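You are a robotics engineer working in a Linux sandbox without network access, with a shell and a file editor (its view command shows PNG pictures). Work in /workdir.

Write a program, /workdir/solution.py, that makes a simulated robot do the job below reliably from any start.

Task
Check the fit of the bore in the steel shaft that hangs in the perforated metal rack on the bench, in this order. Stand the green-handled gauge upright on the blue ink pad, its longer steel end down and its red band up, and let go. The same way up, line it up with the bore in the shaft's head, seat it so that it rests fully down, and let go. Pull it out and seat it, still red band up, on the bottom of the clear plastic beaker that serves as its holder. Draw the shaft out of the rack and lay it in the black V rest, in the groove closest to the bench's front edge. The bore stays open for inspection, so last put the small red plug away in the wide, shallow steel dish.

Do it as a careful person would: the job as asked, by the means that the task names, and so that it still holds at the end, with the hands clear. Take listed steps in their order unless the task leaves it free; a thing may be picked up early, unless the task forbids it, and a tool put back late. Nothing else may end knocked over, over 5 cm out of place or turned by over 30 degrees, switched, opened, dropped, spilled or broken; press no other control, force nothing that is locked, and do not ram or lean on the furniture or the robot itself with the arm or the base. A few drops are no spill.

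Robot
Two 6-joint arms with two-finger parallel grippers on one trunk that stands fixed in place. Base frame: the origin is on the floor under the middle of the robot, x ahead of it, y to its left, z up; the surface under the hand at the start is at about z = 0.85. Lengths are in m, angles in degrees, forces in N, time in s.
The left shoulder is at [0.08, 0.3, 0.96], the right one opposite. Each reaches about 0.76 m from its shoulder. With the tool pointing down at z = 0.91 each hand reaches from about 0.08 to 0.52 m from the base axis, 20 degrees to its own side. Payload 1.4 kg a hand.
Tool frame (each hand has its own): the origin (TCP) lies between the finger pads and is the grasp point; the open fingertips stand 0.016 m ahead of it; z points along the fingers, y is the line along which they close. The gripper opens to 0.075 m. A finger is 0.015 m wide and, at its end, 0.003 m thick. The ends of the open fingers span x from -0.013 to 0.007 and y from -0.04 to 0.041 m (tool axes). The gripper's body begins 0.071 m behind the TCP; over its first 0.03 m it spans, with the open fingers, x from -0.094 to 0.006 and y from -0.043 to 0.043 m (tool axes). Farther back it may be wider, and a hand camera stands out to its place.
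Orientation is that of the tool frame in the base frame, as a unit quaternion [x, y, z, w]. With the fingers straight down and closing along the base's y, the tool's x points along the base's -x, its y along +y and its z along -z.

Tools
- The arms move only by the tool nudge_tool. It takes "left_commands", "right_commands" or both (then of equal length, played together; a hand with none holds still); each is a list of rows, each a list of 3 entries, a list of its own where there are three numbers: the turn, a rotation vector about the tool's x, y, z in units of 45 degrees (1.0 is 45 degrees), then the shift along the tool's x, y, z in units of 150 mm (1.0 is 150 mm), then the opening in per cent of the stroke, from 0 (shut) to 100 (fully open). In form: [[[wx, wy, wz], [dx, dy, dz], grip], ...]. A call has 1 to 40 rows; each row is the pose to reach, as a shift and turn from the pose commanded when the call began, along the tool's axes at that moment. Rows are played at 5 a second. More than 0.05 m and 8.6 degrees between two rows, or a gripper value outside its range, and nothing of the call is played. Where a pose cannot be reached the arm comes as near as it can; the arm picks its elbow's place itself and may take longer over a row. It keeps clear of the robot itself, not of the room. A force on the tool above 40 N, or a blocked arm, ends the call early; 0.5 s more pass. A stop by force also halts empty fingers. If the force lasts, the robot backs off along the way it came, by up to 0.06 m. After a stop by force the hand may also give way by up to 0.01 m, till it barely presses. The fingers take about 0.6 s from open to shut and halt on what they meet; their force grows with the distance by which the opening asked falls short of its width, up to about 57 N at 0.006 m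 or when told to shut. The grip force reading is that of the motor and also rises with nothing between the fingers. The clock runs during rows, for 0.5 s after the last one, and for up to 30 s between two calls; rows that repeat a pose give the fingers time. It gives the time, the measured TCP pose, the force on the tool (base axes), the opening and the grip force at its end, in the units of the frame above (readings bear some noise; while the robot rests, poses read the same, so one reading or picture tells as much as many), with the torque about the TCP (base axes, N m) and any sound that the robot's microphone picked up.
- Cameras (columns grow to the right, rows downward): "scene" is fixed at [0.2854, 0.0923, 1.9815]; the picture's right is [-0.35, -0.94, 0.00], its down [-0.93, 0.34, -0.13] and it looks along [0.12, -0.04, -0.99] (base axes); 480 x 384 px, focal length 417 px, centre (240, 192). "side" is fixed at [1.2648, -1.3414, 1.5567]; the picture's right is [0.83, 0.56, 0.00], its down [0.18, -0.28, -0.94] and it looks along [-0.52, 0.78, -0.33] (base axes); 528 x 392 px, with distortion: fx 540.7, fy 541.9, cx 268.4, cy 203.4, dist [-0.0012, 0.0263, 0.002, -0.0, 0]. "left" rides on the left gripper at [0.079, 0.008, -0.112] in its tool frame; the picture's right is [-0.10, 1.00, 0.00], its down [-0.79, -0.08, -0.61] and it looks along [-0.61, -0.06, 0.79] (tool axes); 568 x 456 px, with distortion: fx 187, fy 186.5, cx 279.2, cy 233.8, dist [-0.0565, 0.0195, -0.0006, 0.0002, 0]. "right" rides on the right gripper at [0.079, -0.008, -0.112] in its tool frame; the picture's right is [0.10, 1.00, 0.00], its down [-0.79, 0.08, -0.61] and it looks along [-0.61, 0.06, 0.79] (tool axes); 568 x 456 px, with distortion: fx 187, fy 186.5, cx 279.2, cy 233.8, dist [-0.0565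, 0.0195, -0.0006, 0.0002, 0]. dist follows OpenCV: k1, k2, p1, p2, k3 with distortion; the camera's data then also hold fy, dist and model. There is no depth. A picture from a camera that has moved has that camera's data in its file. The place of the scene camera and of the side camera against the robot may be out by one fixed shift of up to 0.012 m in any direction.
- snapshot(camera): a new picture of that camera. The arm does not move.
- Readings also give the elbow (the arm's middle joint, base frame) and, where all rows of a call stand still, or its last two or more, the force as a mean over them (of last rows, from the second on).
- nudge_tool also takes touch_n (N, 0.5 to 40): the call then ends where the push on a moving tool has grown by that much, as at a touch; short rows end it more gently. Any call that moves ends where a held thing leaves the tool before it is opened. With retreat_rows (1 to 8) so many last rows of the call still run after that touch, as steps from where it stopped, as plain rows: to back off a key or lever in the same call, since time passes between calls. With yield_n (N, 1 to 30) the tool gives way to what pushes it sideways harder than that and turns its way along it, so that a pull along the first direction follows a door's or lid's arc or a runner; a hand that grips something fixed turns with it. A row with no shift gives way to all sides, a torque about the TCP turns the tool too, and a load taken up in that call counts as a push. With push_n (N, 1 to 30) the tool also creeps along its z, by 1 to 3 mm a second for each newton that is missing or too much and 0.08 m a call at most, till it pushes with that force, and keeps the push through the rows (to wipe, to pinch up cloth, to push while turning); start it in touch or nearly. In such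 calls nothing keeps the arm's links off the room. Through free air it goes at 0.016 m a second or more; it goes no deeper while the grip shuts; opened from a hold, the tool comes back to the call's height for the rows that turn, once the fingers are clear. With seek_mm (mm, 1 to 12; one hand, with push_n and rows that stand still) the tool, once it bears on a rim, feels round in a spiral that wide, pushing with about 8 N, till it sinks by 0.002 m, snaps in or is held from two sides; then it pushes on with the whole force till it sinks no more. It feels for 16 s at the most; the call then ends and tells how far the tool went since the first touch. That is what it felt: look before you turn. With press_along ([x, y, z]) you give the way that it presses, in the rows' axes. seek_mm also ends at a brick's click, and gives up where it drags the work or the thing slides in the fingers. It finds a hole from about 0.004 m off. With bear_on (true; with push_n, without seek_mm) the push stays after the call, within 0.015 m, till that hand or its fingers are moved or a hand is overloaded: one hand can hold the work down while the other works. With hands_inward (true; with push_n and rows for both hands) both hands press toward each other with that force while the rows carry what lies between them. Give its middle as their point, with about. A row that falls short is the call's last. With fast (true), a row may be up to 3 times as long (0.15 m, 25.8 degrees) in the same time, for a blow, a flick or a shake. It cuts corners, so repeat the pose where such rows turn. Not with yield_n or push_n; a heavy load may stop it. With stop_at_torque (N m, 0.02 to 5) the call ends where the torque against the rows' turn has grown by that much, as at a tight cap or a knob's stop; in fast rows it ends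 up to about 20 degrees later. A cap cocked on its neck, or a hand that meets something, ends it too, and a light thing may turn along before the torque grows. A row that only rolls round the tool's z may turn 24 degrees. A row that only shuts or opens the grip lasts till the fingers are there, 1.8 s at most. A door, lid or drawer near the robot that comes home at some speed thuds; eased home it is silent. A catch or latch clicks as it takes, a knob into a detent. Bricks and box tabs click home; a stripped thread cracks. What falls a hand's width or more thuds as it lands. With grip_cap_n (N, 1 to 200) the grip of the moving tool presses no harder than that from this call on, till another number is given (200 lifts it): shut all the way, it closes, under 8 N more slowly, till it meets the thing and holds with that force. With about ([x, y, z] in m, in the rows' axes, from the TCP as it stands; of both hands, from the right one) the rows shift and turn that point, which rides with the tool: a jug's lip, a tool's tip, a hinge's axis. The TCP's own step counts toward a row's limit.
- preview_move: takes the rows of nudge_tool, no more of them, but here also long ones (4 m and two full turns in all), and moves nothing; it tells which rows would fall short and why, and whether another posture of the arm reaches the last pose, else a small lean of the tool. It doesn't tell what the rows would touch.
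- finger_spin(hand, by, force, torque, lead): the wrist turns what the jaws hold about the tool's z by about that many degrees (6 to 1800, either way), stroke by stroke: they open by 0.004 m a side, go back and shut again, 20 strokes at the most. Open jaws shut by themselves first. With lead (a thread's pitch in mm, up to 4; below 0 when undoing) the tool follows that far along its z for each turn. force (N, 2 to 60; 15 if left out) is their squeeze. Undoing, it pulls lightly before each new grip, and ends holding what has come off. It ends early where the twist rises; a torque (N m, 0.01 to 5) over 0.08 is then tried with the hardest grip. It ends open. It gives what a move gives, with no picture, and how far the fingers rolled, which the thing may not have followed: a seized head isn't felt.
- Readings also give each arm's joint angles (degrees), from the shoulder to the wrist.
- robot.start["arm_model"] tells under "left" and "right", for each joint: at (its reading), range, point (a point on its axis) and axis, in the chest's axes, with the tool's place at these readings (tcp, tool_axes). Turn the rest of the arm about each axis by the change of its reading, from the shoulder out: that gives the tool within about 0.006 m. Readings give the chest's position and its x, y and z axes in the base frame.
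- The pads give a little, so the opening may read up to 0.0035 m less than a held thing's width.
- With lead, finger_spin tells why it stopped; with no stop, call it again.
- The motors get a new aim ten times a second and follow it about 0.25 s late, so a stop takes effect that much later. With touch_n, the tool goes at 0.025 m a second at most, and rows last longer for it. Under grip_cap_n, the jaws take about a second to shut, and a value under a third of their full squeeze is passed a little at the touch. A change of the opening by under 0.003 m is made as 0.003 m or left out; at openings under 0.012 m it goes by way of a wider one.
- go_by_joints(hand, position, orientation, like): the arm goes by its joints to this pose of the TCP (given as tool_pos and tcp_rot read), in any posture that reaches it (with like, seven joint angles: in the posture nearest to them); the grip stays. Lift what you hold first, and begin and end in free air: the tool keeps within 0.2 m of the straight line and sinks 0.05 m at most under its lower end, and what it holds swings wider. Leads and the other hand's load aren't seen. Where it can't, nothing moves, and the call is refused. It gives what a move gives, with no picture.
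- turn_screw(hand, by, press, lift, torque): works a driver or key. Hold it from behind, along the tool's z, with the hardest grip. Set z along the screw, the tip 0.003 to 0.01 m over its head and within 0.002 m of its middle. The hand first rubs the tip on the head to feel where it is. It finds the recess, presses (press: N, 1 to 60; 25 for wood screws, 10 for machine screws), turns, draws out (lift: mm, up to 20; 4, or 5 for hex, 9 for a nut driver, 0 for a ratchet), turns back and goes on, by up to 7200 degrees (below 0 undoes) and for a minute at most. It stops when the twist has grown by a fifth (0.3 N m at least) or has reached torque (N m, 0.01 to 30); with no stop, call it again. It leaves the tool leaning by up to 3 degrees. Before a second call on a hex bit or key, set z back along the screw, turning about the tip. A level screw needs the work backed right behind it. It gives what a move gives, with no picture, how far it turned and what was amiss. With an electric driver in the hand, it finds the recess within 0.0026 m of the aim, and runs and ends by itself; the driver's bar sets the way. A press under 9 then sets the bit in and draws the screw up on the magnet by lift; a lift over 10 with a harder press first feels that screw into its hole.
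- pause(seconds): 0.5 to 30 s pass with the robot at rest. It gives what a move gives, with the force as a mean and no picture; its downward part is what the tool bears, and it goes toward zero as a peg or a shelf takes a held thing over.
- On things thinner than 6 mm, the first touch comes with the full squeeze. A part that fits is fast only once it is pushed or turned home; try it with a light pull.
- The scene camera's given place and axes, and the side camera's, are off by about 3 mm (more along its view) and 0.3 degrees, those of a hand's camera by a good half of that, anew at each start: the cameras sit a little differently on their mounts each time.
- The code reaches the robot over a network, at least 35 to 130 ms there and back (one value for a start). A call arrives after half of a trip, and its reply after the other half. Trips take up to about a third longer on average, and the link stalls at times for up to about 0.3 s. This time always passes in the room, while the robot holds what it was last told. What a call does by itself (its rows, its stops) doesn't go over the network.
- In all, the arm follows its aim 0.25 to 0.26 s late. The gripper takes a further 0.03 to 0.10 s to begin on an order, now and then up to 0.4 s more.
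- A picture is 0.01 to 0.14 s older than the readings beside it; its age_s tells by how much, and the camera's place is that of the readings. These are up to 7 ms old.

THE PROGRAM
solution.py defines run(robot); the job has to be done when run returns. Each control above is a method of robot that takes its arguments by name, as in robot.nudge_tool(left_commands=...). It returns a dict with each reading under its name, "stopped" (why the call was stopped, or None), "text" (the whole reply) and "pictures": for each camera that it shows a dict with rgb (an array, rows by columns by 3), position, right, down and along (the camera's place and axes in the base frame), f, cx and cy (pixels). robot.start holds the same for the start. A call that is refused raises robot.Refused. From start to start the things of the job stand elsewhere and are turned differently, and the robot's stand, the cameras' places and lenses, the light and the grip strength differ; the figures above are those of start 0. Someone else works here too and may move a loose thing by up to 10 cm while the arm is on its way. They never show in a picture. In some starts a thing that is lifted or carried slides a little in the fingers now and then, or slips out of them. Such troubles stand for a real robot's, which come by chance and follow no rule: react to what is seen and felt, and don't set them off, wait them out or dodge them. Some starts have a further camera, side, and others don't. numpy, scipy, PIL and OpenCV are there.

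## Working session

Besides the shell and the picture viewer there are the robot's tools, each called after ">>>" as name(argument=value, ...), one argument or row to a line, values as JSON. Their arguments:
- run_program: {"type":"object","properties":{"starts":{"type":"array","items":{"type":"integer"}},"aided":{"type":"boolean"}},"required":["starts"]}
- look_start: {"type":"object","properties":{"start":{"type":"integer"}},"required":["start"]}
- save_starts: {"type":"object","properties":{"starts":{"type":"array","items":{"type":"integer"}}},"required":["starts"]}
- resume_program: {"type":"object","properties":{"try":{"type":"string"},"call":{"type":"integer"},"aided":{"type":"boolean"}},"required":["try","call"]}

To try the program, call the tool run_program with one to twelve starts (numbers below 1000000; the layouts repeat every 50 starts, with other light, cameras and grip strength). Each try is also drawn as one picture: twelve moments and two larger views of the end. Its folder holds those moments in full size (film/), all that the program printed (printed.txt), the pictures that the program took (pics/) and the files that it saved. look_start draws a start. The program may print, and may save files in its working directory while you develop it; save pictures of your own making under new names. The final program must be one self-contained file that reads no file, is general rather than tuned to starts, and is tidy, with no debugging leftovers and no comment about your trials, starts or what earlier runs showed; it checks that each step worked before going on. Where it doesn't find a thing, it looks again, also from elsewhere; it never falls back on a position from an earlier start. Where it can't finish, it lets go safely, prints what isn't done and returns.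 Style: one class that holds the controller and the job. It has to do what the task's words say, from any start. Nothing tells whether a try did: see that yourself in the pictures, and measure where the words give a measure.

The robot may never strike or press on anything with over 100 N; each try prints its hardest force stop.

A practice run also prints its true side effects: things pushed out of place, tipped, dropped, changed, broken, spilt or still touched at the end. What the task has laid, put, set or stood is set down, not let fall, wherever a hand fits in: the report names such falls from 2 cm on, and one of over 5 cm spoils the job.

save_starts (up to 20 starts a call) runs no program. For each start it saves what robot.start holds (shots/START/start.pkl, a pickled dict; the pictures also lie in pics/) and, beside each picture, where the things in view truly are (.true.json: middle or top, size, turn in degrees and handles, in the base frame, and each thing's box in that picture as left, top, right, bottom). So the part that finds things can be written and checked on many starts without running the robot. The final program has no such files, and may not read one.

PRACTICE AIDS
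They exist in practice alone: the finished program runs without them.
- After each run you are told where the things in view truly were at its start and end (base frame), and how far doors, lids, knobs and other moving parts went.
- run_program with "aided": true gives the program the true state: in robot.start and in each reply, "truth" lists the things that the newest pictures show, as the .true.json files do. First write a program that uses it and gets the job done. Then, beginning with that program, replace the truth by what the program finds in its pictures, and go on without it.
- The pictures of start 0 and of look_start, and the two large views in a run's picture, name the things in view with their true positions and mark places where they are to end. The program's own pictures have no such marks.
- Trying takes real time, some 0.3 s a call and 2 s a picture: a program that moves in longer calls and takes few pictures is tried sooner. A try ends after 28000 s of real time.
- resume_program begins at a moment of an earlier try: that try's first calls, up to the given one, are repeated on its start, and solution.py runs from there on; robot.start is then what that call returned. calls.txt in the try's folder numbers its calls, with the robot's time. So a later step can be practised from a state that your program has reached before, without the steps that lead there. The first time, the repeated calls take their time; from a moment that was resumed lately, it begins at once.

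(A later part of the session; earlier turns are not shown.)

>>> run_program(
  starts=[1,15,10,11,13,14,16,17,18,19,21,22],
  aided=true,
)

```text
start 1: the program ran to its end; ended at 400 s after 233 calls; force stops 0; side effects: bench shaft is still touched; picture: runs/036_start1/film.png
truly, at the start (base frame, m): green plug gauge middle [0.447, -0.02, 0.863], turned -90.0 degrees; ink pad top [0.501, -0.293, 0.864], turned 145.0 degrees; shaft bore at A4 top [0.65, 0.032, 0.999], turned -90.0 degrees; beaker top [0.391, -0.133, 0.854], turned -51.0 degrees; steel shaft middle [0.65, 0.032, 0.948], turned -16.0 degrees; black V rest front groove top [0.61, -0.3, 0.868], turned -90.0 degrees; red bore plug middle [0.437, 0.055, 0.867], turned -84.0 degrees; steel parts dish middle [0.389, 0.259, 0.871], turned 8.0 degrees; ink pad middle [0.48, -0.323, 0.858], turned 145.0 degrees; plastic beaker middle [0.391, -0.133, 0.893], turned -51.0 degrees; right bench drawer middle [0.483, -0.429, 0.74], slid to 0.0 (shut 0.0, open 0.34); left bench drawer middle [0.483, 0.47, 0.74], slid to 0.0 (shut 0.0, open 0.34); leak tester start button middle [0.61, 0.528, 0.886], slid to -0.0 (shut 0.0, open 0.004); leak tester power switch middle [0.607, 0.577, 0.879], turned to 0.0 degrees (shut 0.0, open 90.0); route card middle [0.66, -0.65, 0.85], turned -86.0 degrees
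truly, at the end (base frame, m): green plug gauge middle [0.386, -0.134, 0.922], turned 90.0 degrees; ink pad top [0.501, -0.293, 0.864], turned 145.0 degrees; shaft bore at A4 top [0.445, 0.011, 1.139], turned -134.0 degrees; beaker top [0.391, -0.133, 0.854], turned -51.0 degrees; steel shaft middle [0.443, 0.013, 1.089], turned -60.0 degrees; black V rest front groove top [0.61, -0.3, 0.868], turned -90.0 degrees; red bore plug middle [0.437, 0.055, 0.867], turned -84.0 degrees; steel parts dish middle [0.389, 0.259, 0.871], turned 8.0 degrees; plastic beaker middle [0.391, -0.133, 0.892], turned -51.0 degrees; ink pad middle [0.48, -0.323, 0.858], turned 145.0 degrees
truly, parts that move: right bench drawer slides from 0 (shut) to 340 (open) mm: 0 at the start, 0 to 0 on the way, 0 at the end; left bench drawer slides from 0 (shut) to 340 (open) mm: 0 at the start, 0 to 0 on the way, 0 at the end; leak tester start button slides from 0 (shut) to 4 (open) mm: -0 at the start, -0 to -0 on the way, -0 at the end; leak tester power switch turns from 0 (shut) to 90 (open) degrees: 0 at the start, 0 to 0 on the way, 0 at the end; clamp wedge bolt slides from 0 (shut) to 72 (open) mm: 0 at the start, 0 to 0 on the way, 0 at the end; red sealing clamp turns from 0 (shut) to 100 (open) degrees: 100 at the start, 100 to 100 on the way, 100 at the end

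start 15: the program ran to its end; ended at 170 s after 85 calls; force stops 0; side effects: plug gauge is still touched; picture: runs/036_start15/film.png
truly, at the start (base frame, m): green plug gauge middle [0.497, -0.07, 0.863], turned -90.0 degrees; ink pad top [0.56, -0.501, 0.864], turned 2.0 degrees; shaft bore at A4 top [0.7, -0.018, 0.999], turned -90.0 degrees; beaker top [0.442, -0.31, 0.854], turned 128.0 degrees; steel shaft middle [0.7, -0.018, 0.948], turned -16.0 degrees; black V rest front groove top [0.66, -0.35, 0.868], turned -90.0 degrees; red bore plug middle [0.622, 0.044, 0.867], turned 81.0 degrees; steel parts dish middle [0.488, 0.247, 0.871], turned 12.0 degrees; plastic beaker middle [0.442, -0.31, 0.893], turned 128.0 degrees; left bench drawer middle [0.533, 0.42, 0.74], slid to 0.0 (shut 0.0, open 0.34); ink pad middle [0.559, -0.465, 0.858], turned 2.0 degrees; right bench drawer middle [0.533, -0.479, 0.74], slid to 0.0 (shut 0.0, open 0.34); leak tester start button middle [0.66, 0.478, 0.886], slid to -0.0 (shut 0.0, open 0.004); leak tester power switch middle [0.657, 0.527, 0.879], turned to 0.0 degrees (shut 0.0, open 90.0)
truly, at the end (base frame, m): green plug gauge middle [0.415, -0.096, 1.079], turned -156.0 degrees; ink pad top [0.56, -0.501, 0.864], turned 2.0 degrees; shaft bore at A4 top [0.7, -0.018, 0.999], turned -90.0 degrees; beaker top [0.442, -0.31, 0.854], turned 128.0 degrees; steel shaft middle [0.7, -0.018, 0.948], turned -16.0 degrees; black V rest front groove top [0.66, -0.35, 0.868], turned -90.0 degrees; red bore plug middle [0.622, 0.044, 0.867], turned 81.0 degrees; steel parts dish middle [0.488, 0.247, 0.871], turned 12.0 degrees; plastic beaker middle [0.442, -0.31, 0.893], turned 128.0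 degrees
truly, parts that move: left bench drawer slides from 0 (shut) to 340 (open) mm: 0 at the start, 0 to 0 on the way, 0 at the end; right bench drawer slides from 0 (shut) to 340 (open) mm: 0 at the start, 0 to 0 on the way, 0 at the end; leak tester start button slides from 0 (shut) to 4 (open) mm: -0 at the start, -0 to -0 on the way, -0 at the end; leak tester power switch turns from 0 (shut) to 90 (open) degrees: 0 at the start, 0 to 0 on the way, 0 at the end; clamp wedge bolt slides from 0 (shut) to 72 (open) mm: 0 at the start, 0 to 0 on the way, 0 at the end; red sealing clamp turns from 0 (shut) to 100 (open) degrees: 100 at the start, 100 to 100 on the way, 100 at the end; kitchen scale tare button slides from 0 (shut) to 2 (open) mm: -0 at the start, -0 to -0 on the way, -0 at the end

start 10: the program ran to its end; ended at 516 s after 206 calls; force stops 0; side effects: plug gauge on the floor; picture: runs/036_start10/film.png
truly, at the start (base frame, m): green plug gauge middle [0.447, -0.02, 0.863], turned -90.0 degrees; ink pad top [0.503, -0.211, 0.864], turned 123.0 degrees; shaft bore at A4 top [0.65, 0.032, 0.999], turned -90.0 degrees; beaker top [0.519, -0.092, 0.854], turned -87.0 degrees; steel shaft middle [0.65, 0.032, 0.948], turned -16.0 degrees; black V rest front groove top [0.61, -0.3, 0.868], turned -90.0 degrees; red bore plug middle [0.535, 0.208, 0.867], turned -68.0 degrees; steel parts dish middle [0.379, 0.142, 0.871], turned 3.0 degrees; ink pad middle [0.472, -0.23, 0.858], turned 123.0 degrees; right bench drawer middle [0.483, -0.429, 0.74], slid to 0.0 (shut 0.0, open 0.34); left bench drawer middle [0.483, 0.47, 0.74], slid to 0.0 (shut 0.0, open 0.34); plastic beaker middle [0.519, -0.092, 0.893], turned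 -87.0 degrees; leak tester start button middle [0.61, 0.528, 0.886], slid to -0.0 (shut 0.0, open 0.004); leak tester power switch middle [0.607, 0.577, 0.879], turned to 0.0 degrees (shut 0.0, open 90.0); route card middle [0.66, -0.65, 0.85], turned -86.0 degrees
truly, at the end (base frame, m): green plug gauge middle [-0.239, -1.746, 0.014], turned -113.0 degrees; ink pad top [0.503, -0.211, 0.864], turned 123.0 degrees; shaft bore at A4 top [0.65, 0.032, 0.999], turned -90.0 degrees; beaker top [0.528, -0.068, 0.854], turned -104.0 degrees; steel shaft middle [0.65, 0.032, 0.948], turned -16.0 degrees; black V rest front groove top [0.61, -0.3, 0.868], turned -90.0 degrees; red bore plug middle [0.535, 0.208, 0.867], turned -68.0 degrees; steel parts dish middle [0.379, 0.142, 0.871], turned 3.0 degrees; leak tester start button middle [0.61, 0.528, 0.886], slid to -0.0 (shut 0.0, open 0.004); leak tester power switch middle [0.607, 0.577, 0.879], turned to 0.0 degrees (shut 0.0, open 90.0)
truly, parts that move: right bench drawer slides from 0 (shut) to 340 (open) mm: 0 at the start, 0 to 0 on the way, 0 at the end; left bench drawer slides from 0 (shut) to 340 (open) mm: 0 at the start, 0 to 0 on the way, 0 at the end; leak tester start button slides from 0 (shut) to 4 (open) mm: -0 at the start, -0 to -0 on the way, -0 at the end; leak tester power switch turns from 0 (shut) to 90 (open) degrees: 0 at the start, 0 to 0 on the way, 0 at the end; clamp wedge bolt slides from 0 (shut) to 72 (open) mm: 0 at the start, 0 to 0 on the way, 0 at the end; red sealing clamp turns from 0 (shut) to 100 (open) degrees: 100 at the start, 100 to 100 on the way, 100 at the end

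start 11: the program ran to its end; ended at 553 s after 318 calls; force stops 0; side effects: none; picture: runs/036_start11/film.png
truly, at the start (base frame, m): green plug gauge middle [0.447, -0.07, 0.863], turned -90.0 degrees; ink pad top [0.454, -0.319, 0.864], turned 98.0 degrees; shaft bore at A4 top [0.65, -0.018, 0.999], turned -90.0 degrees; beaker top [0.442, -0.167, 0.854], turned 21.0 degrees; steel shaft middle [0.65, -0.018, 0.948], turned -16.0 degrees; black V rest front groove top [0.61, -0.35, 0.868], turned -90.0 degrees; red bore plug middle [0.56, 0.048, 0.867], turned 31.0 degrees; steel parts dish middle [0.418, 0.044, 0.871], turned 175.0 degrees; ink pad middle [0.418, -0.324, 0.858], turned 98.0 degrees; plastic beaker middle [0.442, -0.167, 0.893], turned 21.0 degrees; left bench drawer middle [0.483, 0.42, 0.74], slid to 0.0 (shut 0.0, open 0.34); right bench drawer middle [0.483, -0.479, 0.74], slid to 0.0 (shut 0.0, open 0.34); leak tester start button middle [0.61, 0.478, 0.886], slid to -0.0 (shut 0.0, open 0.004); leak tester power switch middle [0.607, 0.527, 0.879], turned to 0.0 degrees (shut 0.0, open 90.0)
truly, at the end (base frame, m): green plug gauge middle [0.447, -0.173, 0.922], turned 9.0 degrees; ink pad top [0.454, -0.319, 0.864], turned 98.0 degrees; shaft bore at A4 top [0.61, -0.397, 0.888], turned -180.0 degrees; beaker top [0.443, -0.178, 0.854], turned 15.0 degrees; steel shaft middle [0.609, -0.346, 0.888], turned -179.0 degrees; black V rest front groove top [0.61, -0.35, 0.868], turned -90.0 degrees; red bore plug middle [0.413, 0.045, 0.881], turned -32.0 degrees; steel parts dish middle [0.418, 0.044, 0.871], turned 175.0 degrees; ink pad middle [0.418, -0.324, 0.858], turned 98.0 degrees; leak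 tester power switch middle [0.607, 0.527, 0.879], turned to 0.0 degrees (shut 0.0, open 90.0); leak tester start button middle [0.61, 0.478, 0.886], slid to -0.0 (shut 0.0, open 0.004); laser marker door middle [0.69, 0.709, 1.061], turned to 0.0 degrees (shut 0.0, open 115.0)
truly, parts that move: left bench drawer slides from 0 (shut) to 340 (open) mm: 0 at the start, 0 to 0 on the way, 0 at the end; right bench drawer slides from 0 (shut) to 340 (open) mm: 0 at the start, 0 to 0 on the way, 0 at the end; leak tester start button slides from 0 (shut) to 4 (open) mm: -0 at the start, -0 to -0 on the way, -0 at the end; leak tester power switch turns from 0 (shut) to 90 (open) degrees: 0 at the start, 0 to 0 on the way, 0 at the end; laser marker door turns from 0 (shut) to 115 (open) degrees: 0 at the start, 0 to 0 on the way, 0 at the end; clamp wedge bolt slides from 0 (shut) to 72 (open) mm: 0 at the start, 0 to 0 on the way, 0 at the end; red sealing clamp turns from 0 (shut) to 100 (open) degrees: 100 at the start, 100 to 100 on the way, 100 at the end

start 13: the program ran to its end; ended at 510 s after 309 calls; force stops 0; side effects: none; picture: runs/036_start13/film.png
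truly, at the start (base frame, m): green plug gauge middle [0.497, -0.02, 0.863], turned -90.0 degrees; ink pad top [0.499, -0.379, 0.864], turned -43.0 degrees; shaft bore at A4 top [0.7, 0.032, 0.999], turned -90.0 degrees; beaker top [0.406, -0.129, 0.854], turned -2.0 degrees; steel shaft middle [0.7, 0.032, 0.948], turned -16.0 degrees; black V rest front groove top [0.66, -0.3, 0.868], turned -90.0 degrees; red bore plug middle [0.616, 0.018, 0.867], turned -155.0 degrees; steel parts dish middle [0.489, 0.202, 0.871], turned 40.0 degrees; ink pad middle [0.524, -0.353, 0.858], turned -43.0 degrees; plastic beaker middle [0.406, -0.129, 0.893], turned -2.0 degrees; right bench drawer middle [0.533, -0.429, 0.74], slid to 0.0 (shut 0.0, open 0.34); left bench drawer middle [0.533, 0.47, 0.74], slid to 0.0 (shut 0.0, open 0.34); leak tester start button middle [0.66, 0.528, 0.886], slid to -0.0 (shut 0.0, open 0.004); leak tester power switch middle [0.657, 0.577, 0.879], turned to 0.0 degrees (shut 0.0, open 90.0)
truly, at the end (base frame, m): green plug gauge middle [0.411, -0.128, 0.922], turned -147.0 degrees; ink pad top [0.499, -0.379, 0.864], turned -43.0 degrees; shaft bore at A4 top [0.66, -0.348, 0.888], turned 180.0 degrees; beaker top [0.406, -0.129, 0.854], turned -2.0 degrees; steel shaft middle [0.659, -0.297, 0.888], turned -179.0 degrees; black V rest front groove top [0.66, -0.3, 0.868], turned -90.0 degrees; red bore plug middle [0.488, 0.199, 0.881], turned 164.0 degrees; steel parts dish middle [0.489, 0.202, 0.871], turned 41.0 degrees; ink pad middle [0.524, -0.353, 0.858], turned -43.0 degrees
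truly, parts that move: right bench drawer slides from 0 (shut) to 340 (open) mm: 0 at the start, 0 to 0 on the way, 0 at the end; left bench drawer slides from 0 (shut) to 340 (open) mm: 0 at the start, 0 to 0 on the way, 0 at the end; leak tester start button slides from 0 (shut) to 4 (open) mm: -0 at the start, -0 to -0 on the way, -0 at the end; leak tester power switch turns from 0 (shut) to 90 (open) degrees: 0 at the start, 0 to 0 on the way, 0 at the end; clamp wedge bolt slides from 0 (shut) to 72 (open) mm: 0 at the start, 0 to 0 on the way, 0 at the end; red sealing clamp turns from 0 (shut) to 100 (open) degrees: 100 at the start, 100 to 100 on the way, 100 at the end

start 14: the program ran to its end; ended at 838 s after 495 calls; force stops 0; side effects: none; picture: runs/036_start14/film.png
truly, at the start (base frame, m): green plug gauge middle [0.497, 0.03, 0.863], turned -90.0 degrees; ink pad top [0.509, -0.335, 0.864], turned -22.0 degrees; shaft bore at A4 top [0.7, 0.082, 0.999], turned -90.0 degrees; beaker top [0.553, -0.072, 0.854], turned -128.0 degrees; steel shaft middle [0.7, 0.082, 0.948], turned -16.0 degrees; black V rest front groove top [0.66, -0.25, 0.868], turned -90.0 degrees; red bore plug middle [0.482, 0.082, 0.867], turned 6.0 degrees; steel parts dish middle [0.554, 0.349, 0.871], turned 151.0 degrees; ink pad middle [0.522, -0.301, 0.858], turned -22.0 degrees; right bench drawer middle [0.533, -0.379, 0.74], slid to 0.0 (shut 0.0, open 0.34); plastic beaker middle [0.553, -0.072, 0.893], turned -128.0 degrees; left bench drawer middle [0.533, 0.52, 0.74], slid to 0.0 (shut 0.0, open 0.34); leak tester start button middle [0.66, 0.578, 0.886], slid to -0.0 (shut 0.0, open 0.004); leak tester power switch middle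 [0.657, 0.627, 0.879], turned to 0.0 degrees (shut 0.0, open 90.0); route card middle [0.71, -0.6, 0.85], turned -86.0 degrees
truly, at the end (base frame, m): green plug gauge middle [0.552, -0.072, 0.922], turned 95.0 degrees; ink pad top [0.509, -0.335, 0.864], turned -22.0 degrees; shaft bore at A4 top [0.66, -0.298, 0.888], turned 180.0 degrees; beaker top [0.553, -0.072, 0.854], turned -128.0 degrees; steel shaft middle [0.66, -0.247, 0.888], turned 180.0 degrees; black V rest front groove top [0.66, -0.25, 0.868], turned -90.0 degrees; red bore plug middle [0.551, 0.348, 0.881], turned 40.0 degrees; steel parts dish middle [0.554, 0.349, 0.871], turned 151.0 degrees; ink pad middle [0.522, -0.301, 0.858], turned -22.0 degrees
truly, parts that move: right bench drawer slides from 0 (shut) to 340 (open) mm: 0 at the start, 0 to 0 on the way, 0 at the end; left bench drawer slides from 0 (shut) to 340 (open) mm: 0 at the start, 0 to 0 on the way, 0 at the end; leak tester start button slides from 0 (shut) to 4 (open) mm: -0 at the start, -0 to -0 on the way, -0 at the end; leak tester power switch turns from 0 (shut) to 90 (open) degrees: 0 at the start, 0 to 0 on the way, 0 at the end; clamp wedge bolt slides from 0 (shut) to 72 (open) mm: 0 at the start, 0 to 0 on the way, 0 at the end; red sealing clamp turns from 0 (shut) to 100 (open) degrees: 100 at the start, 100 to 100 on the way, 100 at the end; laser marker door turns from 0 (shut) to 115 (open) degrees: 0 at the start, 0 to 0 on the way, 0 at the end; laser marker power switch turns from 0 (shut) to 90 (open) degrees: 0 at the start, 0 to 0 on the way, 0 at the end

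start 16: the program ran to its end; ended at 421 s after 230 calls; force stops 0; side effects: bench shaft is still touched; picture: runs/036_start16/film.png
truly, at the start (base frame, m): green plug gauge middle [0.447, 0.08, 0.863], turned -90.0 degrees; ink pad top [0.427, -0.293, 0.864], turned -74.0 degrees; shaft bore at A4 top [0.65, 0.132, 0.999], turned -90.0 degrees; beaker top [0.481, -0.014, 0.854], turned -92.0 degrees; steel shaft middle [0.65, 0.132, 0.948], turned -16.0 degrees; black V rest front groove top [0.61, -0.2, 0.868], turned -90.0 degrees; red bore plug middle [0.465, 0.253, 0.867], turned 34.0 degrees; steel parts dish middle [0.416, 0.403, 0.871], turned -101.0 degrees; ink pad middle [0.462, -0.283, 0.858], turned -74.0 degrees; right bench drawer middle [0.483, -0.329, 0.74], slid to 0.0 (shut 0.0, open 0.34); plastic beaker middle [0.481, -0.014, 0.893], turned -92.0 degrees; left bench drawer middle [0.483, 0.57, 0.74], slid to 0.0 (shut 0.0, open 0.34); route card middle [0.66, -0.55, 0.85], turned -86.0 degrees; leak tester start button middle [0.61, 0.628, 0.886], slid to -0.0 (shut 0.0, open 0.004)
truly, at the end (base frame, m): green plug gauge middle [0.483, -0.015, 0.922], turned 70.0 degrees; ink pad top [0.427, -0.293, 0.864], turned -74.0 degrees; shaft bore at A4 top [0.414, 0.098, 1.126], turned -127.0 degrees; beaker top [0.481, -0.014, 0.854], turned -91.0 degrees; steel shaft middle [0.414, 0.097, 1.075], turned -53.0 degrees; black V rest front groove top [0.61, -0.2, 0.868], turned -90.0 degrees; red bore plug middle [0.465, 0.253, 0.867], turned 34.0 degrees; steel parts dish middle [0.416, 0.403, 0.871], turned -101.0 degrees; plastic beaker middle [0.481, -0.014, 0.892], turned -91.0 degrees; ink pad middle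 [0.462, -0.283, 0.858], turned -74.0 degrees
truly, parts that move: right bench drawer slides from 0 (shut) to 340 (open) mm: 0 at the start, 0 to 0 on the way, 0 at the end; left bench drawer slides from 0 (shut) to 340 (open) mm: 0 at the start, 0 to 0 on the way, 0 at the end; leak tester start button slides from 0 (shut) to 4 (open) mm: -0 at the start, -0 to -0 on the way, -0 at the end; leak tester power switch turns from 0 (shut) to 90 (open) degrees: 0 at the start, 0 to 0 on the way, 0 at the end; clamp wedge bolt slides from 0 (shut) to 72 (open) mm: 0 at the start, 0 to 0 on the way, 0 at the end; red sealing clamp turns from 0 (shut) to 100 (open) degrees: 100 at the start, 100 to 100 on the way, 100 at the end

start 17: the program ran to its end; ended at 477 s after 314 calls; force stops 0; side effects: none; picture: runs/036_start17/film.png
truly, at the start (base frame, m): green plug gauge middle [0.497, 0.03, 0.863], turned -90.0 degrees; ink pad top [0.482, -0.375, 0.864], turned -13.0 degrees; shaft bore at A4 top [0.7, 0.082, 0.999], turned -90.0 degrees; beaker top [0.484, -0.103, 0.854], turned -59.0 degrees; steel shaft middle [0.7, 0.082, 0.948], turned -16.0 degrees; black V rest front groove top [0.66, -0.25, 0.868], turned -90.0 degrees; red bore plug middle [0.629, 0.194, 0.867], turned 6.0 degrees; steel parts dish middle [0.478, 0.395, 0.871], turned -4.0 degrees; ink pad middle [0.49, -0.34, 0.858], turned -13.0 degrees; right bench drawer middle [0.533, -0.379, 0.74], slid to 0.0 (shut 0.0, open 0.34); plastic beaker middle [0.484, -0.103, 0.893], turned -59.0 degrees; left bench drawer middle [0.533, 0.52, 0.74], slid to 0.0 (shut 0.0, open 0.34); route card middle [0.71, -0.6, 0.85], turned -86.0 degrees; leak tester start button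 middle [0.66, 0.578, 0.886], slid to -0.0 (shut 0.0, open 0.004)
truly, at the end (base frame, m): green plug gauge middle [0.489, -0.106, 0.922], turned -129.0 degrees; ink pad top [0.482, -0.375, 0.864], turned -13.0 degrees; shaft bore at A4 top [0.66, -0.295, 0.888], turned -180.0 degrees; beaker top [0.484, -0.103, 0.854], turned -59.0 degrees; steel shaft middle [0.66, -0.244, 0.888], turned -180.0 degrees; black V rest front groove top [0.66, -0.25, 0.868], turned -90.0 degrees; red bore plug middle [0.478, 0.396, 0.881], turned 49.0 degrees; steel parts dish middle [0.478, 0.395, 0.871], turned -4.0 degrees; ink pad middle [0.49, -0.34, 0.858], turned -13.0 degrees
truly, parts that move: right bench drawer slides from 0 (shut) to 340 (open) mm: 0 at the start, 0 to 0 on the way, 0 at the end; left bench drawer slides from 0 (shut) to 340 (open) mm: 0 at the start, 0 to 0 on the way, 0 at the end; leak tester start button slides from 0 (shut) to 4 (open) mm: -0 at the start, -0 to -0 on the way, -0 at the end; clamp wedge bolt slides from 0 (shut) to 72 (open) mm: 0 at the start, 0 to 0 on the way, 0 at the end; leak tester power switch turns from 0 (shut) to 90 (open) degrees: 0 at the start, 0 to 0 on the way, 0 at the end

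start 18: the program ran to its end; ended at 564 s after 300 calls; force stops 0; side effects: bench shaft is still touched; picture: runs/036_start18/film.png
truly, at the start (base frame, m): green plug gauge middle [0.397, -0.07, 0.863], turned -90.0 degrees; ink pad top [0.372, -0.449, 0.864], turned 41.0 degrees; shaft bore at A4 top [0.6, -0.018, 0.999], turned -90.0 degrees; beaker top [0.351, -0.248, 0.854], turned -32.0 degrees; steel shaft middle [0.6, -0.018, 0.948], turned -16.0 degrees; black V rest front groove top [0.56, -0.35, 0.868], turned -90.0 degrees; red bore plug middle [0.507, -0.037, 0.867], turned -87.0 degrees; steel parts dish middle [0.457, 0.176, 0.871], turned 2.0 degrees; plastic beaker middle [0.351, -0.248, 0.893], turned -32.0 degrees; ink pad middle [0.348, -0.422, 0.858], turned 41.0 degrees; left bench drawer middle [0.433, 0.42, 0.74], slid to 0.0 (shut 0.0, open 0.34); right bench drawer middle [0.433, -0.479, 0.74], slid to 0.0 (shut 0.0, open 0.34); leak tester start button middle [0.56, 0.478, 0.886], slid to -0.0 (shut 0.0, open 0.004); leak tester power switch middle [0.557, 0.527, 0.879], turned to 0.0 degrees (shut 0.0, open 90.0)
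truly, at the end (base frame, m): green plug gauge middle [0.345, -0.253, 0.922], turned 61.0 degrees; ink pad top [0.372, -0.449, 0.864], turned 41.0 degrees; shaft bore at A4 top [0.435, 0.0, 1.141], turned -115.0 degrees; beaker top [0.351, -0.248, 0.854], turned -33.0 degrees; steel shaft middle [0.433, 0.0, 1.09], turned -41.0 degrees; black V rest front groove top [0.56, -0.35, 0.868], turned -90.0 degrees; red bore plug middle [0.507, -0.037, 0.867], turned -87.0 degrees; steel parts dish middle [0.457, 0.176, 0.871], turned 2.0 degrees; plastic beaker middle [0.351, -0.248, 0.892], turned -33.0 degrees
truly, parts that move: left bench drawer slides from 0 (shut) to 340 (open) mm: 0 at the start, 0 to 0 on the way, 0 at the end; right bench drawer slides from 0 (shut) to 340 (open) mm: 0 at the start, 0 to 0 on the way, 0 at the end; leak tester start button slides from 0 (shut) to 4 (open) mm: -0 at the start, -0 to -0 on the way, -0 at the end; leak tester power switch turns from 0 (shut) to 90 (open) degrees: 0 at the start, 0 to 0 on the way, 0 at the end; clamp wedge bolt slides from 0 (shut) to 72 (open) mm: 0 at the start, 0 to 0 on the way, 0 at the end; laser marker door turns from 0 (shut) to 115 (open) degrees: 0 at the start, 0 to 0 on the way, 0 at the end; red sealing clamp turns from 0 (shut) to 100 (open) degrees: 100 at the start, 100 to 100 on the way, 100 at the end

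start 19: the program ran to its end; ended at 686 s after 262 calls; force stops 0; side effects: plug gauge on the floor; picture: runs/036_start19/film.png
truly, at the start (base frame, m): green plug gauge middle [0.447, 0.08, 0.863], turned -90.0 degrees; ink pad top [0.359, -0.228, 0.864], turned -56.0 degrees; shaft bore at A4 top [0.65, 0.132, 0.999], turned -90.0 degrees; beaker top [0.553, -0.06, 0.854], turned 74.0 degrees; steel shaft middle [0.65, 0.132, 0.948], turned -16.0 degrees; black V rest front groove top [0.61, -0.2, 0.868], turned -90.0 degrees; red bore plug middle [0.394, 0.13, 0.867], turned 157.0 degrees; steel parts dish middle [0.419, 0.334, 0.871], turned 78.0 degrees; ink pad middle [0.389, -0.208, 0.858], turned -56.0 degrees; right bench drawer middle [0.483, -0.329, 0.74], slid to 0.0 (shut 0.0, open 0.34); plastic beaker middle [0.553, -0.06, 0.893], turned 74.0 degrees; left bench drawer middle [0.483, 0.57, 0.74], slid to 0.0 (shut 0.0, open 0.34); route card middle [0.66, -0.55, 0.85], turned -86.0 degrees; leak tester start button middle [0.61, 0.628, 0.886], slid to -0.0 (shut 0.0, open 0.004)
truly, at the end (base frame, m): green plug gauge middle [-0.04, -0.327, 0.014], turned -44.0 degrees; ink pad top [0.354, -0.235, 0.864], turned -59.0 degrees; shaft bore at A4 top [0.65, 0.132, 0.999], turned -90.0 degrees; beaker top [0.553, -0.06, 0.854], turned 74.0 degrees; steel shaft middle [0.65, 0.132, 0.948], turned -16.0 degrees; black V rest front groove top [0.61, -0.2, 0.868], turned -90.0 degrees; red bore plug middle [0.394, 0.13, 0.867], turned 157.0 degrees; steel parts dish middle [0.419, 0.334, 0.871], turned 78.0 degrees; leak tester start button middle [0.61, 0.628, 0.886], slid to -0.0 (shut 0.0, open 0.004)
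truly, parts that move: right bench drawer slides from 0 (shut) to 340 (open) mm: 0 at the start, 0 to 0 on the way, -0 at the end; left bench drawer slides from 0 (shut) to 340 (open) mm: 0 at the start, 0 to 0 on the way, 0 at the end; leak tester start button slides from 0 (shut) to 4 (open) mm: -0 at the start, -0 to -0 on the way, -0 at the end; leak tester power switch turns from 0 (shut) to 90 (open) degrees: 0 at the start, 0 to 0 on the way, 0 at the end; clamp wedge bolt slides from 0 (shut) to 72 (open) mm: 0 at the start, 0 to 0 on the way, 0 at the end; red sealing clamp turns from 0 (shut) to 100 (open) degrees: 100 at the start, 100 to 100 on the way, 100 at the end; laser marker door turns from 0 (shut) to 115 (open) degrees: 0 at the start, 0 to 0 on the way, 0 at the end

start 21: the program ran to its end; ended at 440 s after 278 calls; force stops 0; side effects: none; picture: runs/036_start21/film.png
truly, at the start (base frame, m): green plug gauge middle [0.397, -0.02, 0.863], turned -90.0 degrees; ink pad top [0.396, -0.201, 0.864], turned 94.0 degrees; shaft bore at A4 top [0.6, 0.032, 0.999], turned -90.0 degrees; beaker top [0.511, -0.166, 0.854], turned -31.0 degrees; steel shaft middle [0.6, 0.032, 0.948], turned -16.0 degrees; black V rest front groove top [0.56, -0.3, 0.868], turned -90.0 degrees; red bore plug middle [0.412, 0.03, 0.867], turned -166.0 degrees; steel parts dish middle [0.439, 0.178, 0.871], turned 177.0 degrees; ink pad middle [0.36, -0.203, 0.858], turned 94.0 degrees; plastic beaker middle [0.511, -0.166, 0.893], turned -31.0 degrees; right bench drawer middle [0.433, -0.429, 0.74], slid to 0.0 (shut 0.0, open 0.34); leak tester start button middle [0.56, 0.528, 0.886], slid to -0.0 (shut 0.0, open 0.004); leak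 tester power switch middle [0.557, 0.577, 0.879], turned to 0.0 degrees (shut 0.0, open 90.0); route card middle [0.61, -0.65, 0.85], turned -86.0 degrees
truly, at the end (base frame, m): green plug gauge middle [0.516, -0.166, 0.922], turned 114.0 degrees; ink pad top [0.396, -0.201, 0.864], turned 94.0 degrees; shaft bore at A4 top [0.56, -0.346, 0.888], turned 179.0 degrees; beaker top [0.511, -0.166, 0.854], turned -31.0 degrees; steel shaft middle [0.56, -0.295, 0.888], turned 180.0 degrees; black V rest front groove top [0.56, -0.3, 0.868], turned -90.0 degrees; red bore plug middle [0.435, 0.181, 0.881], turned -146.0 degrees; steel parts dish middle [0.439, 0.178, 0.871], turned 177.0 degrees; leak tester start button middle [0.56, 0.528, 0.886], slid to -0.0 (shut 0.0, open 0.004); laser marker door middle [0.64, 0.759, 1.061], turned to 0.0 degrees (shut 0.0, open 115.0)
truly, parts that move: right bench drawer slides from 0 (shut) to 340 (open) mm: 0 at the start, 0 to 0 on the way, 0 at the end; leak tester start button slides from 0 (shut) to 4 (open) mm: -0 at the start, -0 to -0 on the way, -0 at the end; leak tester power switch turns from 0 (shut) to 90 (open) degrees: 0 at the start, 0 to 0 on the way, 0 at the end; clamp wedge bolt slides from 0 (shut) to 72 (open) mm: 0 at the start, 0 to 0 on the way, 0 at the end; laser marker door turns from 0 (shut) to 115 (open) degrees: 0 at the start, 0 to 0 on the way, 0 at the end; red sealing clamp turns from 0 (shut) to 100 (open) degrees: 100 at the start, 100 to 100 on the way, 100 at the end

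start 22: the program ran to its end; ended at 431 s after 259 calls; force stops 0; side effects: bench shaft is still touched; picture: runs/036_start22/film.png
truly, at the start (base frame, m): green plug gauge middle [0.447, -0.02, 0.863], turned -90.0 degrees; ink pad top [0.502, -0.41, 0.864], turned 71.0 degrees; shaft bore at A4 top [0.65, 0.032, 0.999], turned -90.0 degrees; beaker top [0.398, -0.127, 0.854], turned -127.0 degrees; steel shaft middle [0.65, 0.032, 0.948], turned -16.0 degrees; black V rest front groove top [0.61, -0.3, 0.868], turned -90.0 degrees; red bore plug middle [0.49, -0.064, 0.867], turned 93.0 degrees; steel parts dish middle [0.472, 0.335, 0.871], turned -149.0 degrees; ink pad middle [0.468, -0.398, 0.858], turned 71.0 degrees; plastic beaker middle [0.398, -0.127, 0.893], turned -127.0 degrees; right bench drawer middle [0.483, -0.429, 0.74], slid to 0.0 (shut 0.0, open 0.34); left bench drawer middle [0.483, 0.47, 0.74], slid to 0.0 (shut 0.0, open 0.34); leak tester start button middle [0.61, 0.528, 0.886], slid to -0.0 (shut 0.0, open 0.004); leak tester power switch middle [0.607, 0.577, 0.879], turned to 0.0 degrees (shut 0.0, open 90.0); route card middle [0.66, -0.65, 0.85], turned -86.0 degrees
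truly, at the end (base frame, m): green plug gauge middle [0.394, -0.125, 0.922], turned 50.0 degrees; ink pad top [0.502, -0.41, 0.864], turned 71.0 degrees; shaft bore at A4 top [0.425, 0.093, 1.12], turned -111.0 degrees; beaker top [0.398, -0.127, 0.854], turned -127.0 degrees; steel shaft middle [0.423, 0.094, 1.069], turned -37.0 degrees; black V rest front groove top [0.61, -0.3, 0.868], turned -90.0 degrees; red bore plug middle [0.49, -0.064, 0.867], turned 93.0 degrees; steel parts dish middle [0.472, 0.335, 0.871], turned -149.0 degrees; plastic beaker middle [0.398, -0.127, 0.892], turned -127.0 degrees
truly, parts that move: right bench drawer slides from 0 (shut) to 340 (open) mm: 0 at the start, 0 to 0 on the way, 0 at the end; left bench drawer slides from 0 (shut) to 340 (open) mm: 0 at the start, 0 to 0 on the way, 0 at the end; leak tester start button slides from 0 (shut) to 4 (open) mm: -0 at the start, -0 to -0 on the way, -0 at the end; leak tester power switch turns from 0 (shut) to 90 (open) degrees: 0 at the start, 0 to 0 on the way, 0 at the end; clamp wedge bolt slides from 0 (shut) to 72 (open) mm: 0 at the start, 0 to 0 on the way, 0 at the end
```

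```bash
cd /workdir; PAT='^Setback\|^All\|^Not\|Error\|^END' W=150 dev/ls_ 036; tail -22 runs/036_start1/log.txt | cut -c1-150
```

```text
#### 036_start1 #224 t399.5
Setback: a move ended early: stopped (left hand): the held thing left the tool; the commanded pose is now the measured one.
Setback: go_by_joints was refused: it found no way there; nothing moved.
Setback: go_by_joints was refused: it found no way there; nothing moved.
Setback: go_by_joints was refused: it found no way there; nothing moved.
Setback: go_by_joints was refused: it found no way there; nothing moved.
Setback: go_by_joints was refused: it found no way there; nothing moved.
Setback: go_by_joints was refused: it found no way there; nothing moved.
Setback: go_by_joints was refused: it found no way there; nothing moved.
Setback: go_by_joints was refused: it found no way there; nothing moved.
Setback: go_by_joints was refused: it found no way there; nothing moved.
Not done: lay the shaft in the V rest's front groove.
Not done: put the plug in the dish.
END real 637
#### 036_start10 #206 t516.2
Setback: the gauge isn't where it was.
Setback: a move ended early: stopped (left hand): the held thing left the tool; the commanded pose is now the measured one.
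Setback: the gauge isn't seen in the right hand.
Setback: the gauge isn't seen in the right hand.
Setback: the gauge isn't seen in the right hand.
Setback: the gauge isn't seen in the right hand.
Setback: a move ended early: stopped in row 1 (right hand): the held thing left the tool; the commanded pose is now the measured one.
Not done: stand the gauge on the ink pad.
Not done: seat the gauge in the shaft's bore.
Not done: seat the gauge in the beaker.
Not done: lay the shaft in the V rest's front groove.
Not done: put the plug in the dish.
END real 852
#### 036_start11 #318 t552.7
Setback: the gauge isn't where it was.
All steps are done.
END real 899
#### 036_start13 #309 t509.6
All steps are done.
END real 818
#### 036_start14 #495 t838.2
Setback: the gauge doesn't rest in its place.
Setback: the gauge doesn't go down.
Setback: the gauge doesn't go down.
All steps are done.
END real 1272
#### 036_start15 #75 t168.7
Setback: go_by_joints was refused: it found no way there; nothing moved.
Setback: go_by_joints was refused: it found no way there; nothing moved.
Setback: go_by_joints was refused: it found no way there; nothing moved.
Setback: go_by_joints was refused: it found no way there; nothing moved.
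Setback: go_by_joints was refused: it found no way there; nothing moved.
Setback: go_by_joints was refused: it found no way there; nothing moved.
Setback: go_by_joints was refused: it found no way there; nothing moved.
Setback: go_by_joints was refused: it found no way there; nothing moved.
Setback: go_by_joints was refused: it found no way there; nothing moved.
Setback: go_by_joints was refused: it found no way there; nothing moved.
Not done: seat the gauge in the shaft's bore.
Not done: seat the gauge in the beaker.
Not done: lay the shaft in the V rest's front groove.
Not done: put the plug in the dish.
END real 274
#### 036_start16 #221 t419.9
Setback: the gauge isn't where it was.
Setback: go_by_joints was refused: it found no way there; nothing moved.
Setback: go_by_joints was refused: it found no way there; nothing moved.
Setback: go_by_joints was refused: it found no way there; nothing moved.
Setback: go_by_joints was refused: it found no way there; nothing moved.
Setback: go_by_joints was refused: it found no way there; nothing moved.
Setback: go_by_joints was refused: it found no way there; nothing moved.
Setback: go_by_joints was refused: it found no way there; nothing moved.
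Setback: go_by_joints was refused: it found no way there; nothing moved.
Setback: go_by_joints was refused: it found no way there; nothing moved.
Not done: lay the shaft in the V rest's front groove.
Not done: put the plug in the dish.
END real 700
#### 036_start17 #314 t477.4
All steps are done.
END real 766
#### 036_start18 #293 t563.5
Setback: a move ended early: stopped (right hand): the held thing left the tool; the commanded pose is now the measured one.
Setback: a move ended early: stopped (left hand): the held thing left the tool; the commanded pose is now the measured one.
Setback: a move ended early: stopped (left hand): the held thing left the tool; the commanded pose is now the measured one.
Setback: go_by_joints was refused: it found no way there; nothing moved.
Setback: go_by_joints was refused: it found no way there; nothing moved.
Setback: go_by_joints was refused: it found no way there; nothing moved.
Setback: go_by_joints was refused: it found no way there; nothing moved.
Setback: go_by_joints was refused: it found no way there; nothing moved.
Setback: go_by_joints was refused: it found no way there; nothing moved.
Setback: go_by_joints was refused: it found no way there; nothing moved.
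Not done: lay the shaft in the V rest's front groove.
Not done: put the plug in the dish.
END real 869
#### 036_start19 #262 t685.5
Setback: a move ended early: stopped in row 16 (left hand): the held thing left the tool; the commanded pose is now the measured one.
Setback: a move ended early: stopped in row 1 (left hand): the held thing left the tool; the commanded pose is now the measured one.
Setback: the gauge isn't seen.
Setback: the gauge isn't seen.
Setback: the gauge isn't seen.
Setback: the gauge isn't seen.
Not done: seat the gauge in the shaft's bore.
Not done: seat the gauge in the beaker.
Not done: lay the shaft in the V rest's front groove.
Not done: put the plug in the dish.
Not seen at the end: the gauge.
END real 1093
#### 036_start21 #278 t440.2
All steps are done.
END real 735
#### 036_start22 #250 t430.7
Setback: the gauge isn't where it was.
Setback: go_by_joints was refused: it found no way there; nothing moved.
Setback: go_by_joints was refused: it found no way there; nothing moved.
Setback: go_by_joints was refused: it found no way there; nothing moved.
Setback: go_by_joints was refused: it found no way there; nothing moved.
Setback: go_by_joints was refused: it found no way there; nothing moved.
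Setback: go_by_joints was refused: it found no way there; nothing moved.
Setback: go_by_joints was refused: it found no way there; nothing moved.
Setback: go_by_joints was refused: it found no way there; nothing moved.
Setback: go_by_joints was refused: it found no way there; nothing moved.
Not done: lay the shaft in the V rest's front groove.
Not done: put the plug in the dish.
END real 721
Setback: go_by_joints was refused: it found no way there; nothing moved.
  > recover
   #224 !! go_by_joints go_by_joints was refused: it found no way there; nothing moved
Setback: go_by_joints was refused: it found no way there; nothing moved.
  > recover
   #224 !! go_by_joints go_by_joints was refused: it found no way there; nothing moved
Setback: go_by_joints was refused: it found no way there; nothing moved.
  > recover
   #224 !! go_by_joints go_by_joints was refused: it found no way there; nothing moved
Setback: go_by_joints was refused: it found no way there; nothing moved.
  > recover
   #224 !! go_by_joints go_by_joints was refused: it found no way there; nothing moved
Setback: go_by_joints was refused: it found no way there; nothing moved.
  > recover
   #224 !! go_by_joints go_by_joints was refused: it found no way there; nothing moved
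Setback: go_by_joints was refused: it found no way there; nothing moved.
  > recover
   #224 !! go_by_joints go_by_joints was refused: it found no way there; nothing moved
Setback: go_by_joints was refused: it found no way there; nothing moved.
Not done: lay the shaft in the V rest's front groove.
Not done: put the plug in the dish.
END real 637
```

```bash
cd /workdir; for s in 1 15 16 22; do echo "### $s"; grep -a -m1 -B7 "refused" runs/036_start$s/log.txt | sed 's/  */ /g; s/\[ /[/g; s/ \]/]/g' | cut -c1-190; done; tail -12 runs/036_start15/calls.txt | head -4 | cut -c1-250
```

```text
### 1
 #218 t394.6 r n0 at [433.9 -1.2 1097.3] miss [1.1 -0.7 -2.1] dq [-0.1 0.2 0. 0.2 0.2 0.] gap 32.1 w5.0 T[438 3 1098]/3
 #219 t395.4 l n0 at [442. 1.2 1172.] miss [1.7 0.4 1.] dq [0.1 0.3 -0.7 0.6 -0.1 0.2] gap 43.0 w0.0 T[438 3 1095]/4
 #220 t396.2 r n0 at [434.2 -0.6 1095.] miss [1.4 -0.1 -4.3] dq [0.1 0.3 0. 0.4 0.6 0.3] gap 32.1 w5.0 T[438 4 1095]/4
 #221 t397.1 l n0 at [442.2 0.9 1168.6] miss [1.9 0.1 -2.4] dq [0. 0.5 -0.6 0.8 -0.3 0.1] gap 43.0 w0.0 T[438 4 1092]/4
 #222 t397.9 r n0 at [434.1 -0.8 1093.1] miss [1.3 -0.3 -6.2] dq [-0. 0.2 -0.1 1.2 0.4 0.4] gap 32.1 w5.0 T[438 4 1092]/4
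 #223 t398.7 l n0 at [442.2 1.4 1164.6] miss [1.9 0.6 -6.4] dq [-0. 0.6 -0.4 1.3 -0.7 0.3] gap 43.0 w0.0 T[438 4 1089]/4
 #224 t399.5 r n0 at [434.2 -0.4 1090.1] miss [1.5 0.1 -9.2] dq [-0. 0.4 -0.1 1.7 0.4 0.6] gap 32.1 w5.0 T[438 4 1089]/4
 #224 !! go_by_joints go_by_joints was refused: it found no way there; nothing moved
### 15
 track gauge [15] True q 0.53 moved [-3.5 -2.8 -0.9] [0.33 0.28] err [-1.8 -0.9 0.2] tilt 0.7 true 1
 #70 t163.7 l n9 at [415.2 -103.2 1075.4] miss [-0.8 -0.1 -2.4] dq [-0.1 0.2 0.4 -0.7 -0.1 -0.1] gap 58.1 w0.0 
 #71 t165.3 l n3 at [416.3 -103.5 1074.7] miss [0.4 -0.5 -3.1] dq [0.1 0.4 0.1 -0.2 0.2 -0.1] gap 20.3 w0.0 
 #72 t166.2 r n0 at [419.6 -98.3 1136.5] miss [-1.4 0.3 0.4] dq [0.2 -0.1 -0.2 0.4 0.2 -0.2] gap 26.5 w0.0 T[417 -101 1079]/1
 #73 t167.0 l n0 at [415.9 -103.7 1075.2] miss [0. -0.7 -2.6] dq [0. 0.2 0. 0.1 0.2 -0.1] gap 20.3 w2.6 T[417 -101 1079]/1
 #74 t167.8 r n0 at [419.7 -98.6 1136.5] miss [-1.3 0.1 0.4] dq [0.2 -0.1 -0.2 0.4 0.2 -0.2] gap 26.5 w0.0 T[417 -101 1079]/1
 #75 t168.7 l n0 at [416.2 -103.6 1075.5] miss [0.3 -0.6 -2.3] dq [-0. 0.3 0. -0.2 0.1 0.1] gap 20.3 w2.6 T[417 -101 1079]/1
 #75 !! go_by_joints go_by_joints was refused: it found no way there; nothing moved
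### 16
 #215 t414.2 r n9 at [421.3 95.6 1082.1] miss [-0.8 0.5 -1.7] dq [0. 0.2 0.2 -0.3 -0.2 0.2] gap 72.2 w0.0 
 #216 t415.8 r n3 at [423.5 95.3 1082.7] miss [1.4 0.2 -1.] dq [-0. 0.2 -0.2 0.3 0.4 0.2] gap 31.9 w0.0 
 #217 t416.6 l n0 at [418.7 101.4 1149.9] miss [-1. 0.7 -0.] dq [0. -0.3 0.2 0.1 0. 0.5] gap 42.9 w0.0 T[422 93 1077]/1
 #218 t417.5 r n0 at [423.6 95.1 1083.] miss [1.5 -0. -0.7] dq [-0. 0.2 -0.2 0.2 0.3 0.2] gap 31.9 w5.0 T[422 93 1077]/1
 #219 t418.3 l n0 at [418. 100.8 1147.8] miss [-1.7 0.1 -2.1] dq [-0.1 -0.3 0.6 -0. -0. 0.1] gap 42.9 w0.0 T[421 93 1076]/1
 #220 t419.1 r n0 at [423.5 94.9 1081.5] miss [1.5 -0.1 -2.2] dq [-0. 0.2 -0.2 0.7 0.4 0.1] gap 31.9 w5.0 T[421 93 1076]/1
 #221 t419.9 l n0 at [418.5 102.1 1146.4] miss [-1.3 1.4 -3.5] dq [0.1 -0.2 0.4 0.5 -0.1 0.1] gap 42.9 w0.0 T[421 93 1075]/1
 #221 !! go_by_joints go_by_joints was refused: it found no way there; nothing moved
### 22
 #244 t426.1 l n0 at [421.8 98.7 1150.4] miss [0.2 0.6 -0.4] dq [0.1 -0.2 0.4 -0.5 0.1 -0.1] gap 43.0 w0.0 T[425 92 1077]/0
 #245 t426.9 r n0 at [424.4 86.6 1084.2] miss [0.9 -0.5 -1.6] dq [-0. 0. 0.1 0.1 0.2 -0.1] gap 32.2 w5.0 T[425 92 1077]/0
 #246 t427.7 l n0 at [422. 99.2 1147.8] miss [0.5 1.1 -3.1] dq [0.2 0.1 0.4 -0.1 0.2 -0.1] gap 43.0 w0.0 T[425 92 1075]/0
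 #247 t428.4 r n0 at [424.6 86.6 1083.5] miss [1.2 -0.5 -2.3] dq [-0. 0.1 0.1 0.3 0.4 0.] gap 32.2 w5.0 T[425 93 1075]/0
 #248 t429.2 l n0 at [422.1 99.8 1144.6] miss [0.6 1.7 -6.3] dq [0.4 0.3 0.5 0.3 0.2 -0.4] gap 43.0 w0.0 T[424 93 1072]/1
 #249 t429.9 r n0 at [424.2 86.8 1081.] miss [0.9 -0.2 -4.8] dq [0. -0. 0.1 1.2 0.4 0.3] gap 32.2 w5.0 T[424 93 1072]/1
 #250 t430.7 l n0 at [421.5 99.8 1142.6] miss [0.1 1.7 -8.3] dq [0.3 0.3 0.6 0.5 -0. -0.6] gap 43.0 w0.0 T[424 94 1071]/1
 #250 !! go_by_joints go_by_joints was refused: it found no way there; nothing moved
64 151.1 s nudge_tool
65 152.2 s nudge_tool
66 153.2 s nudge_tool
67 154.3 s nudge_tool
```

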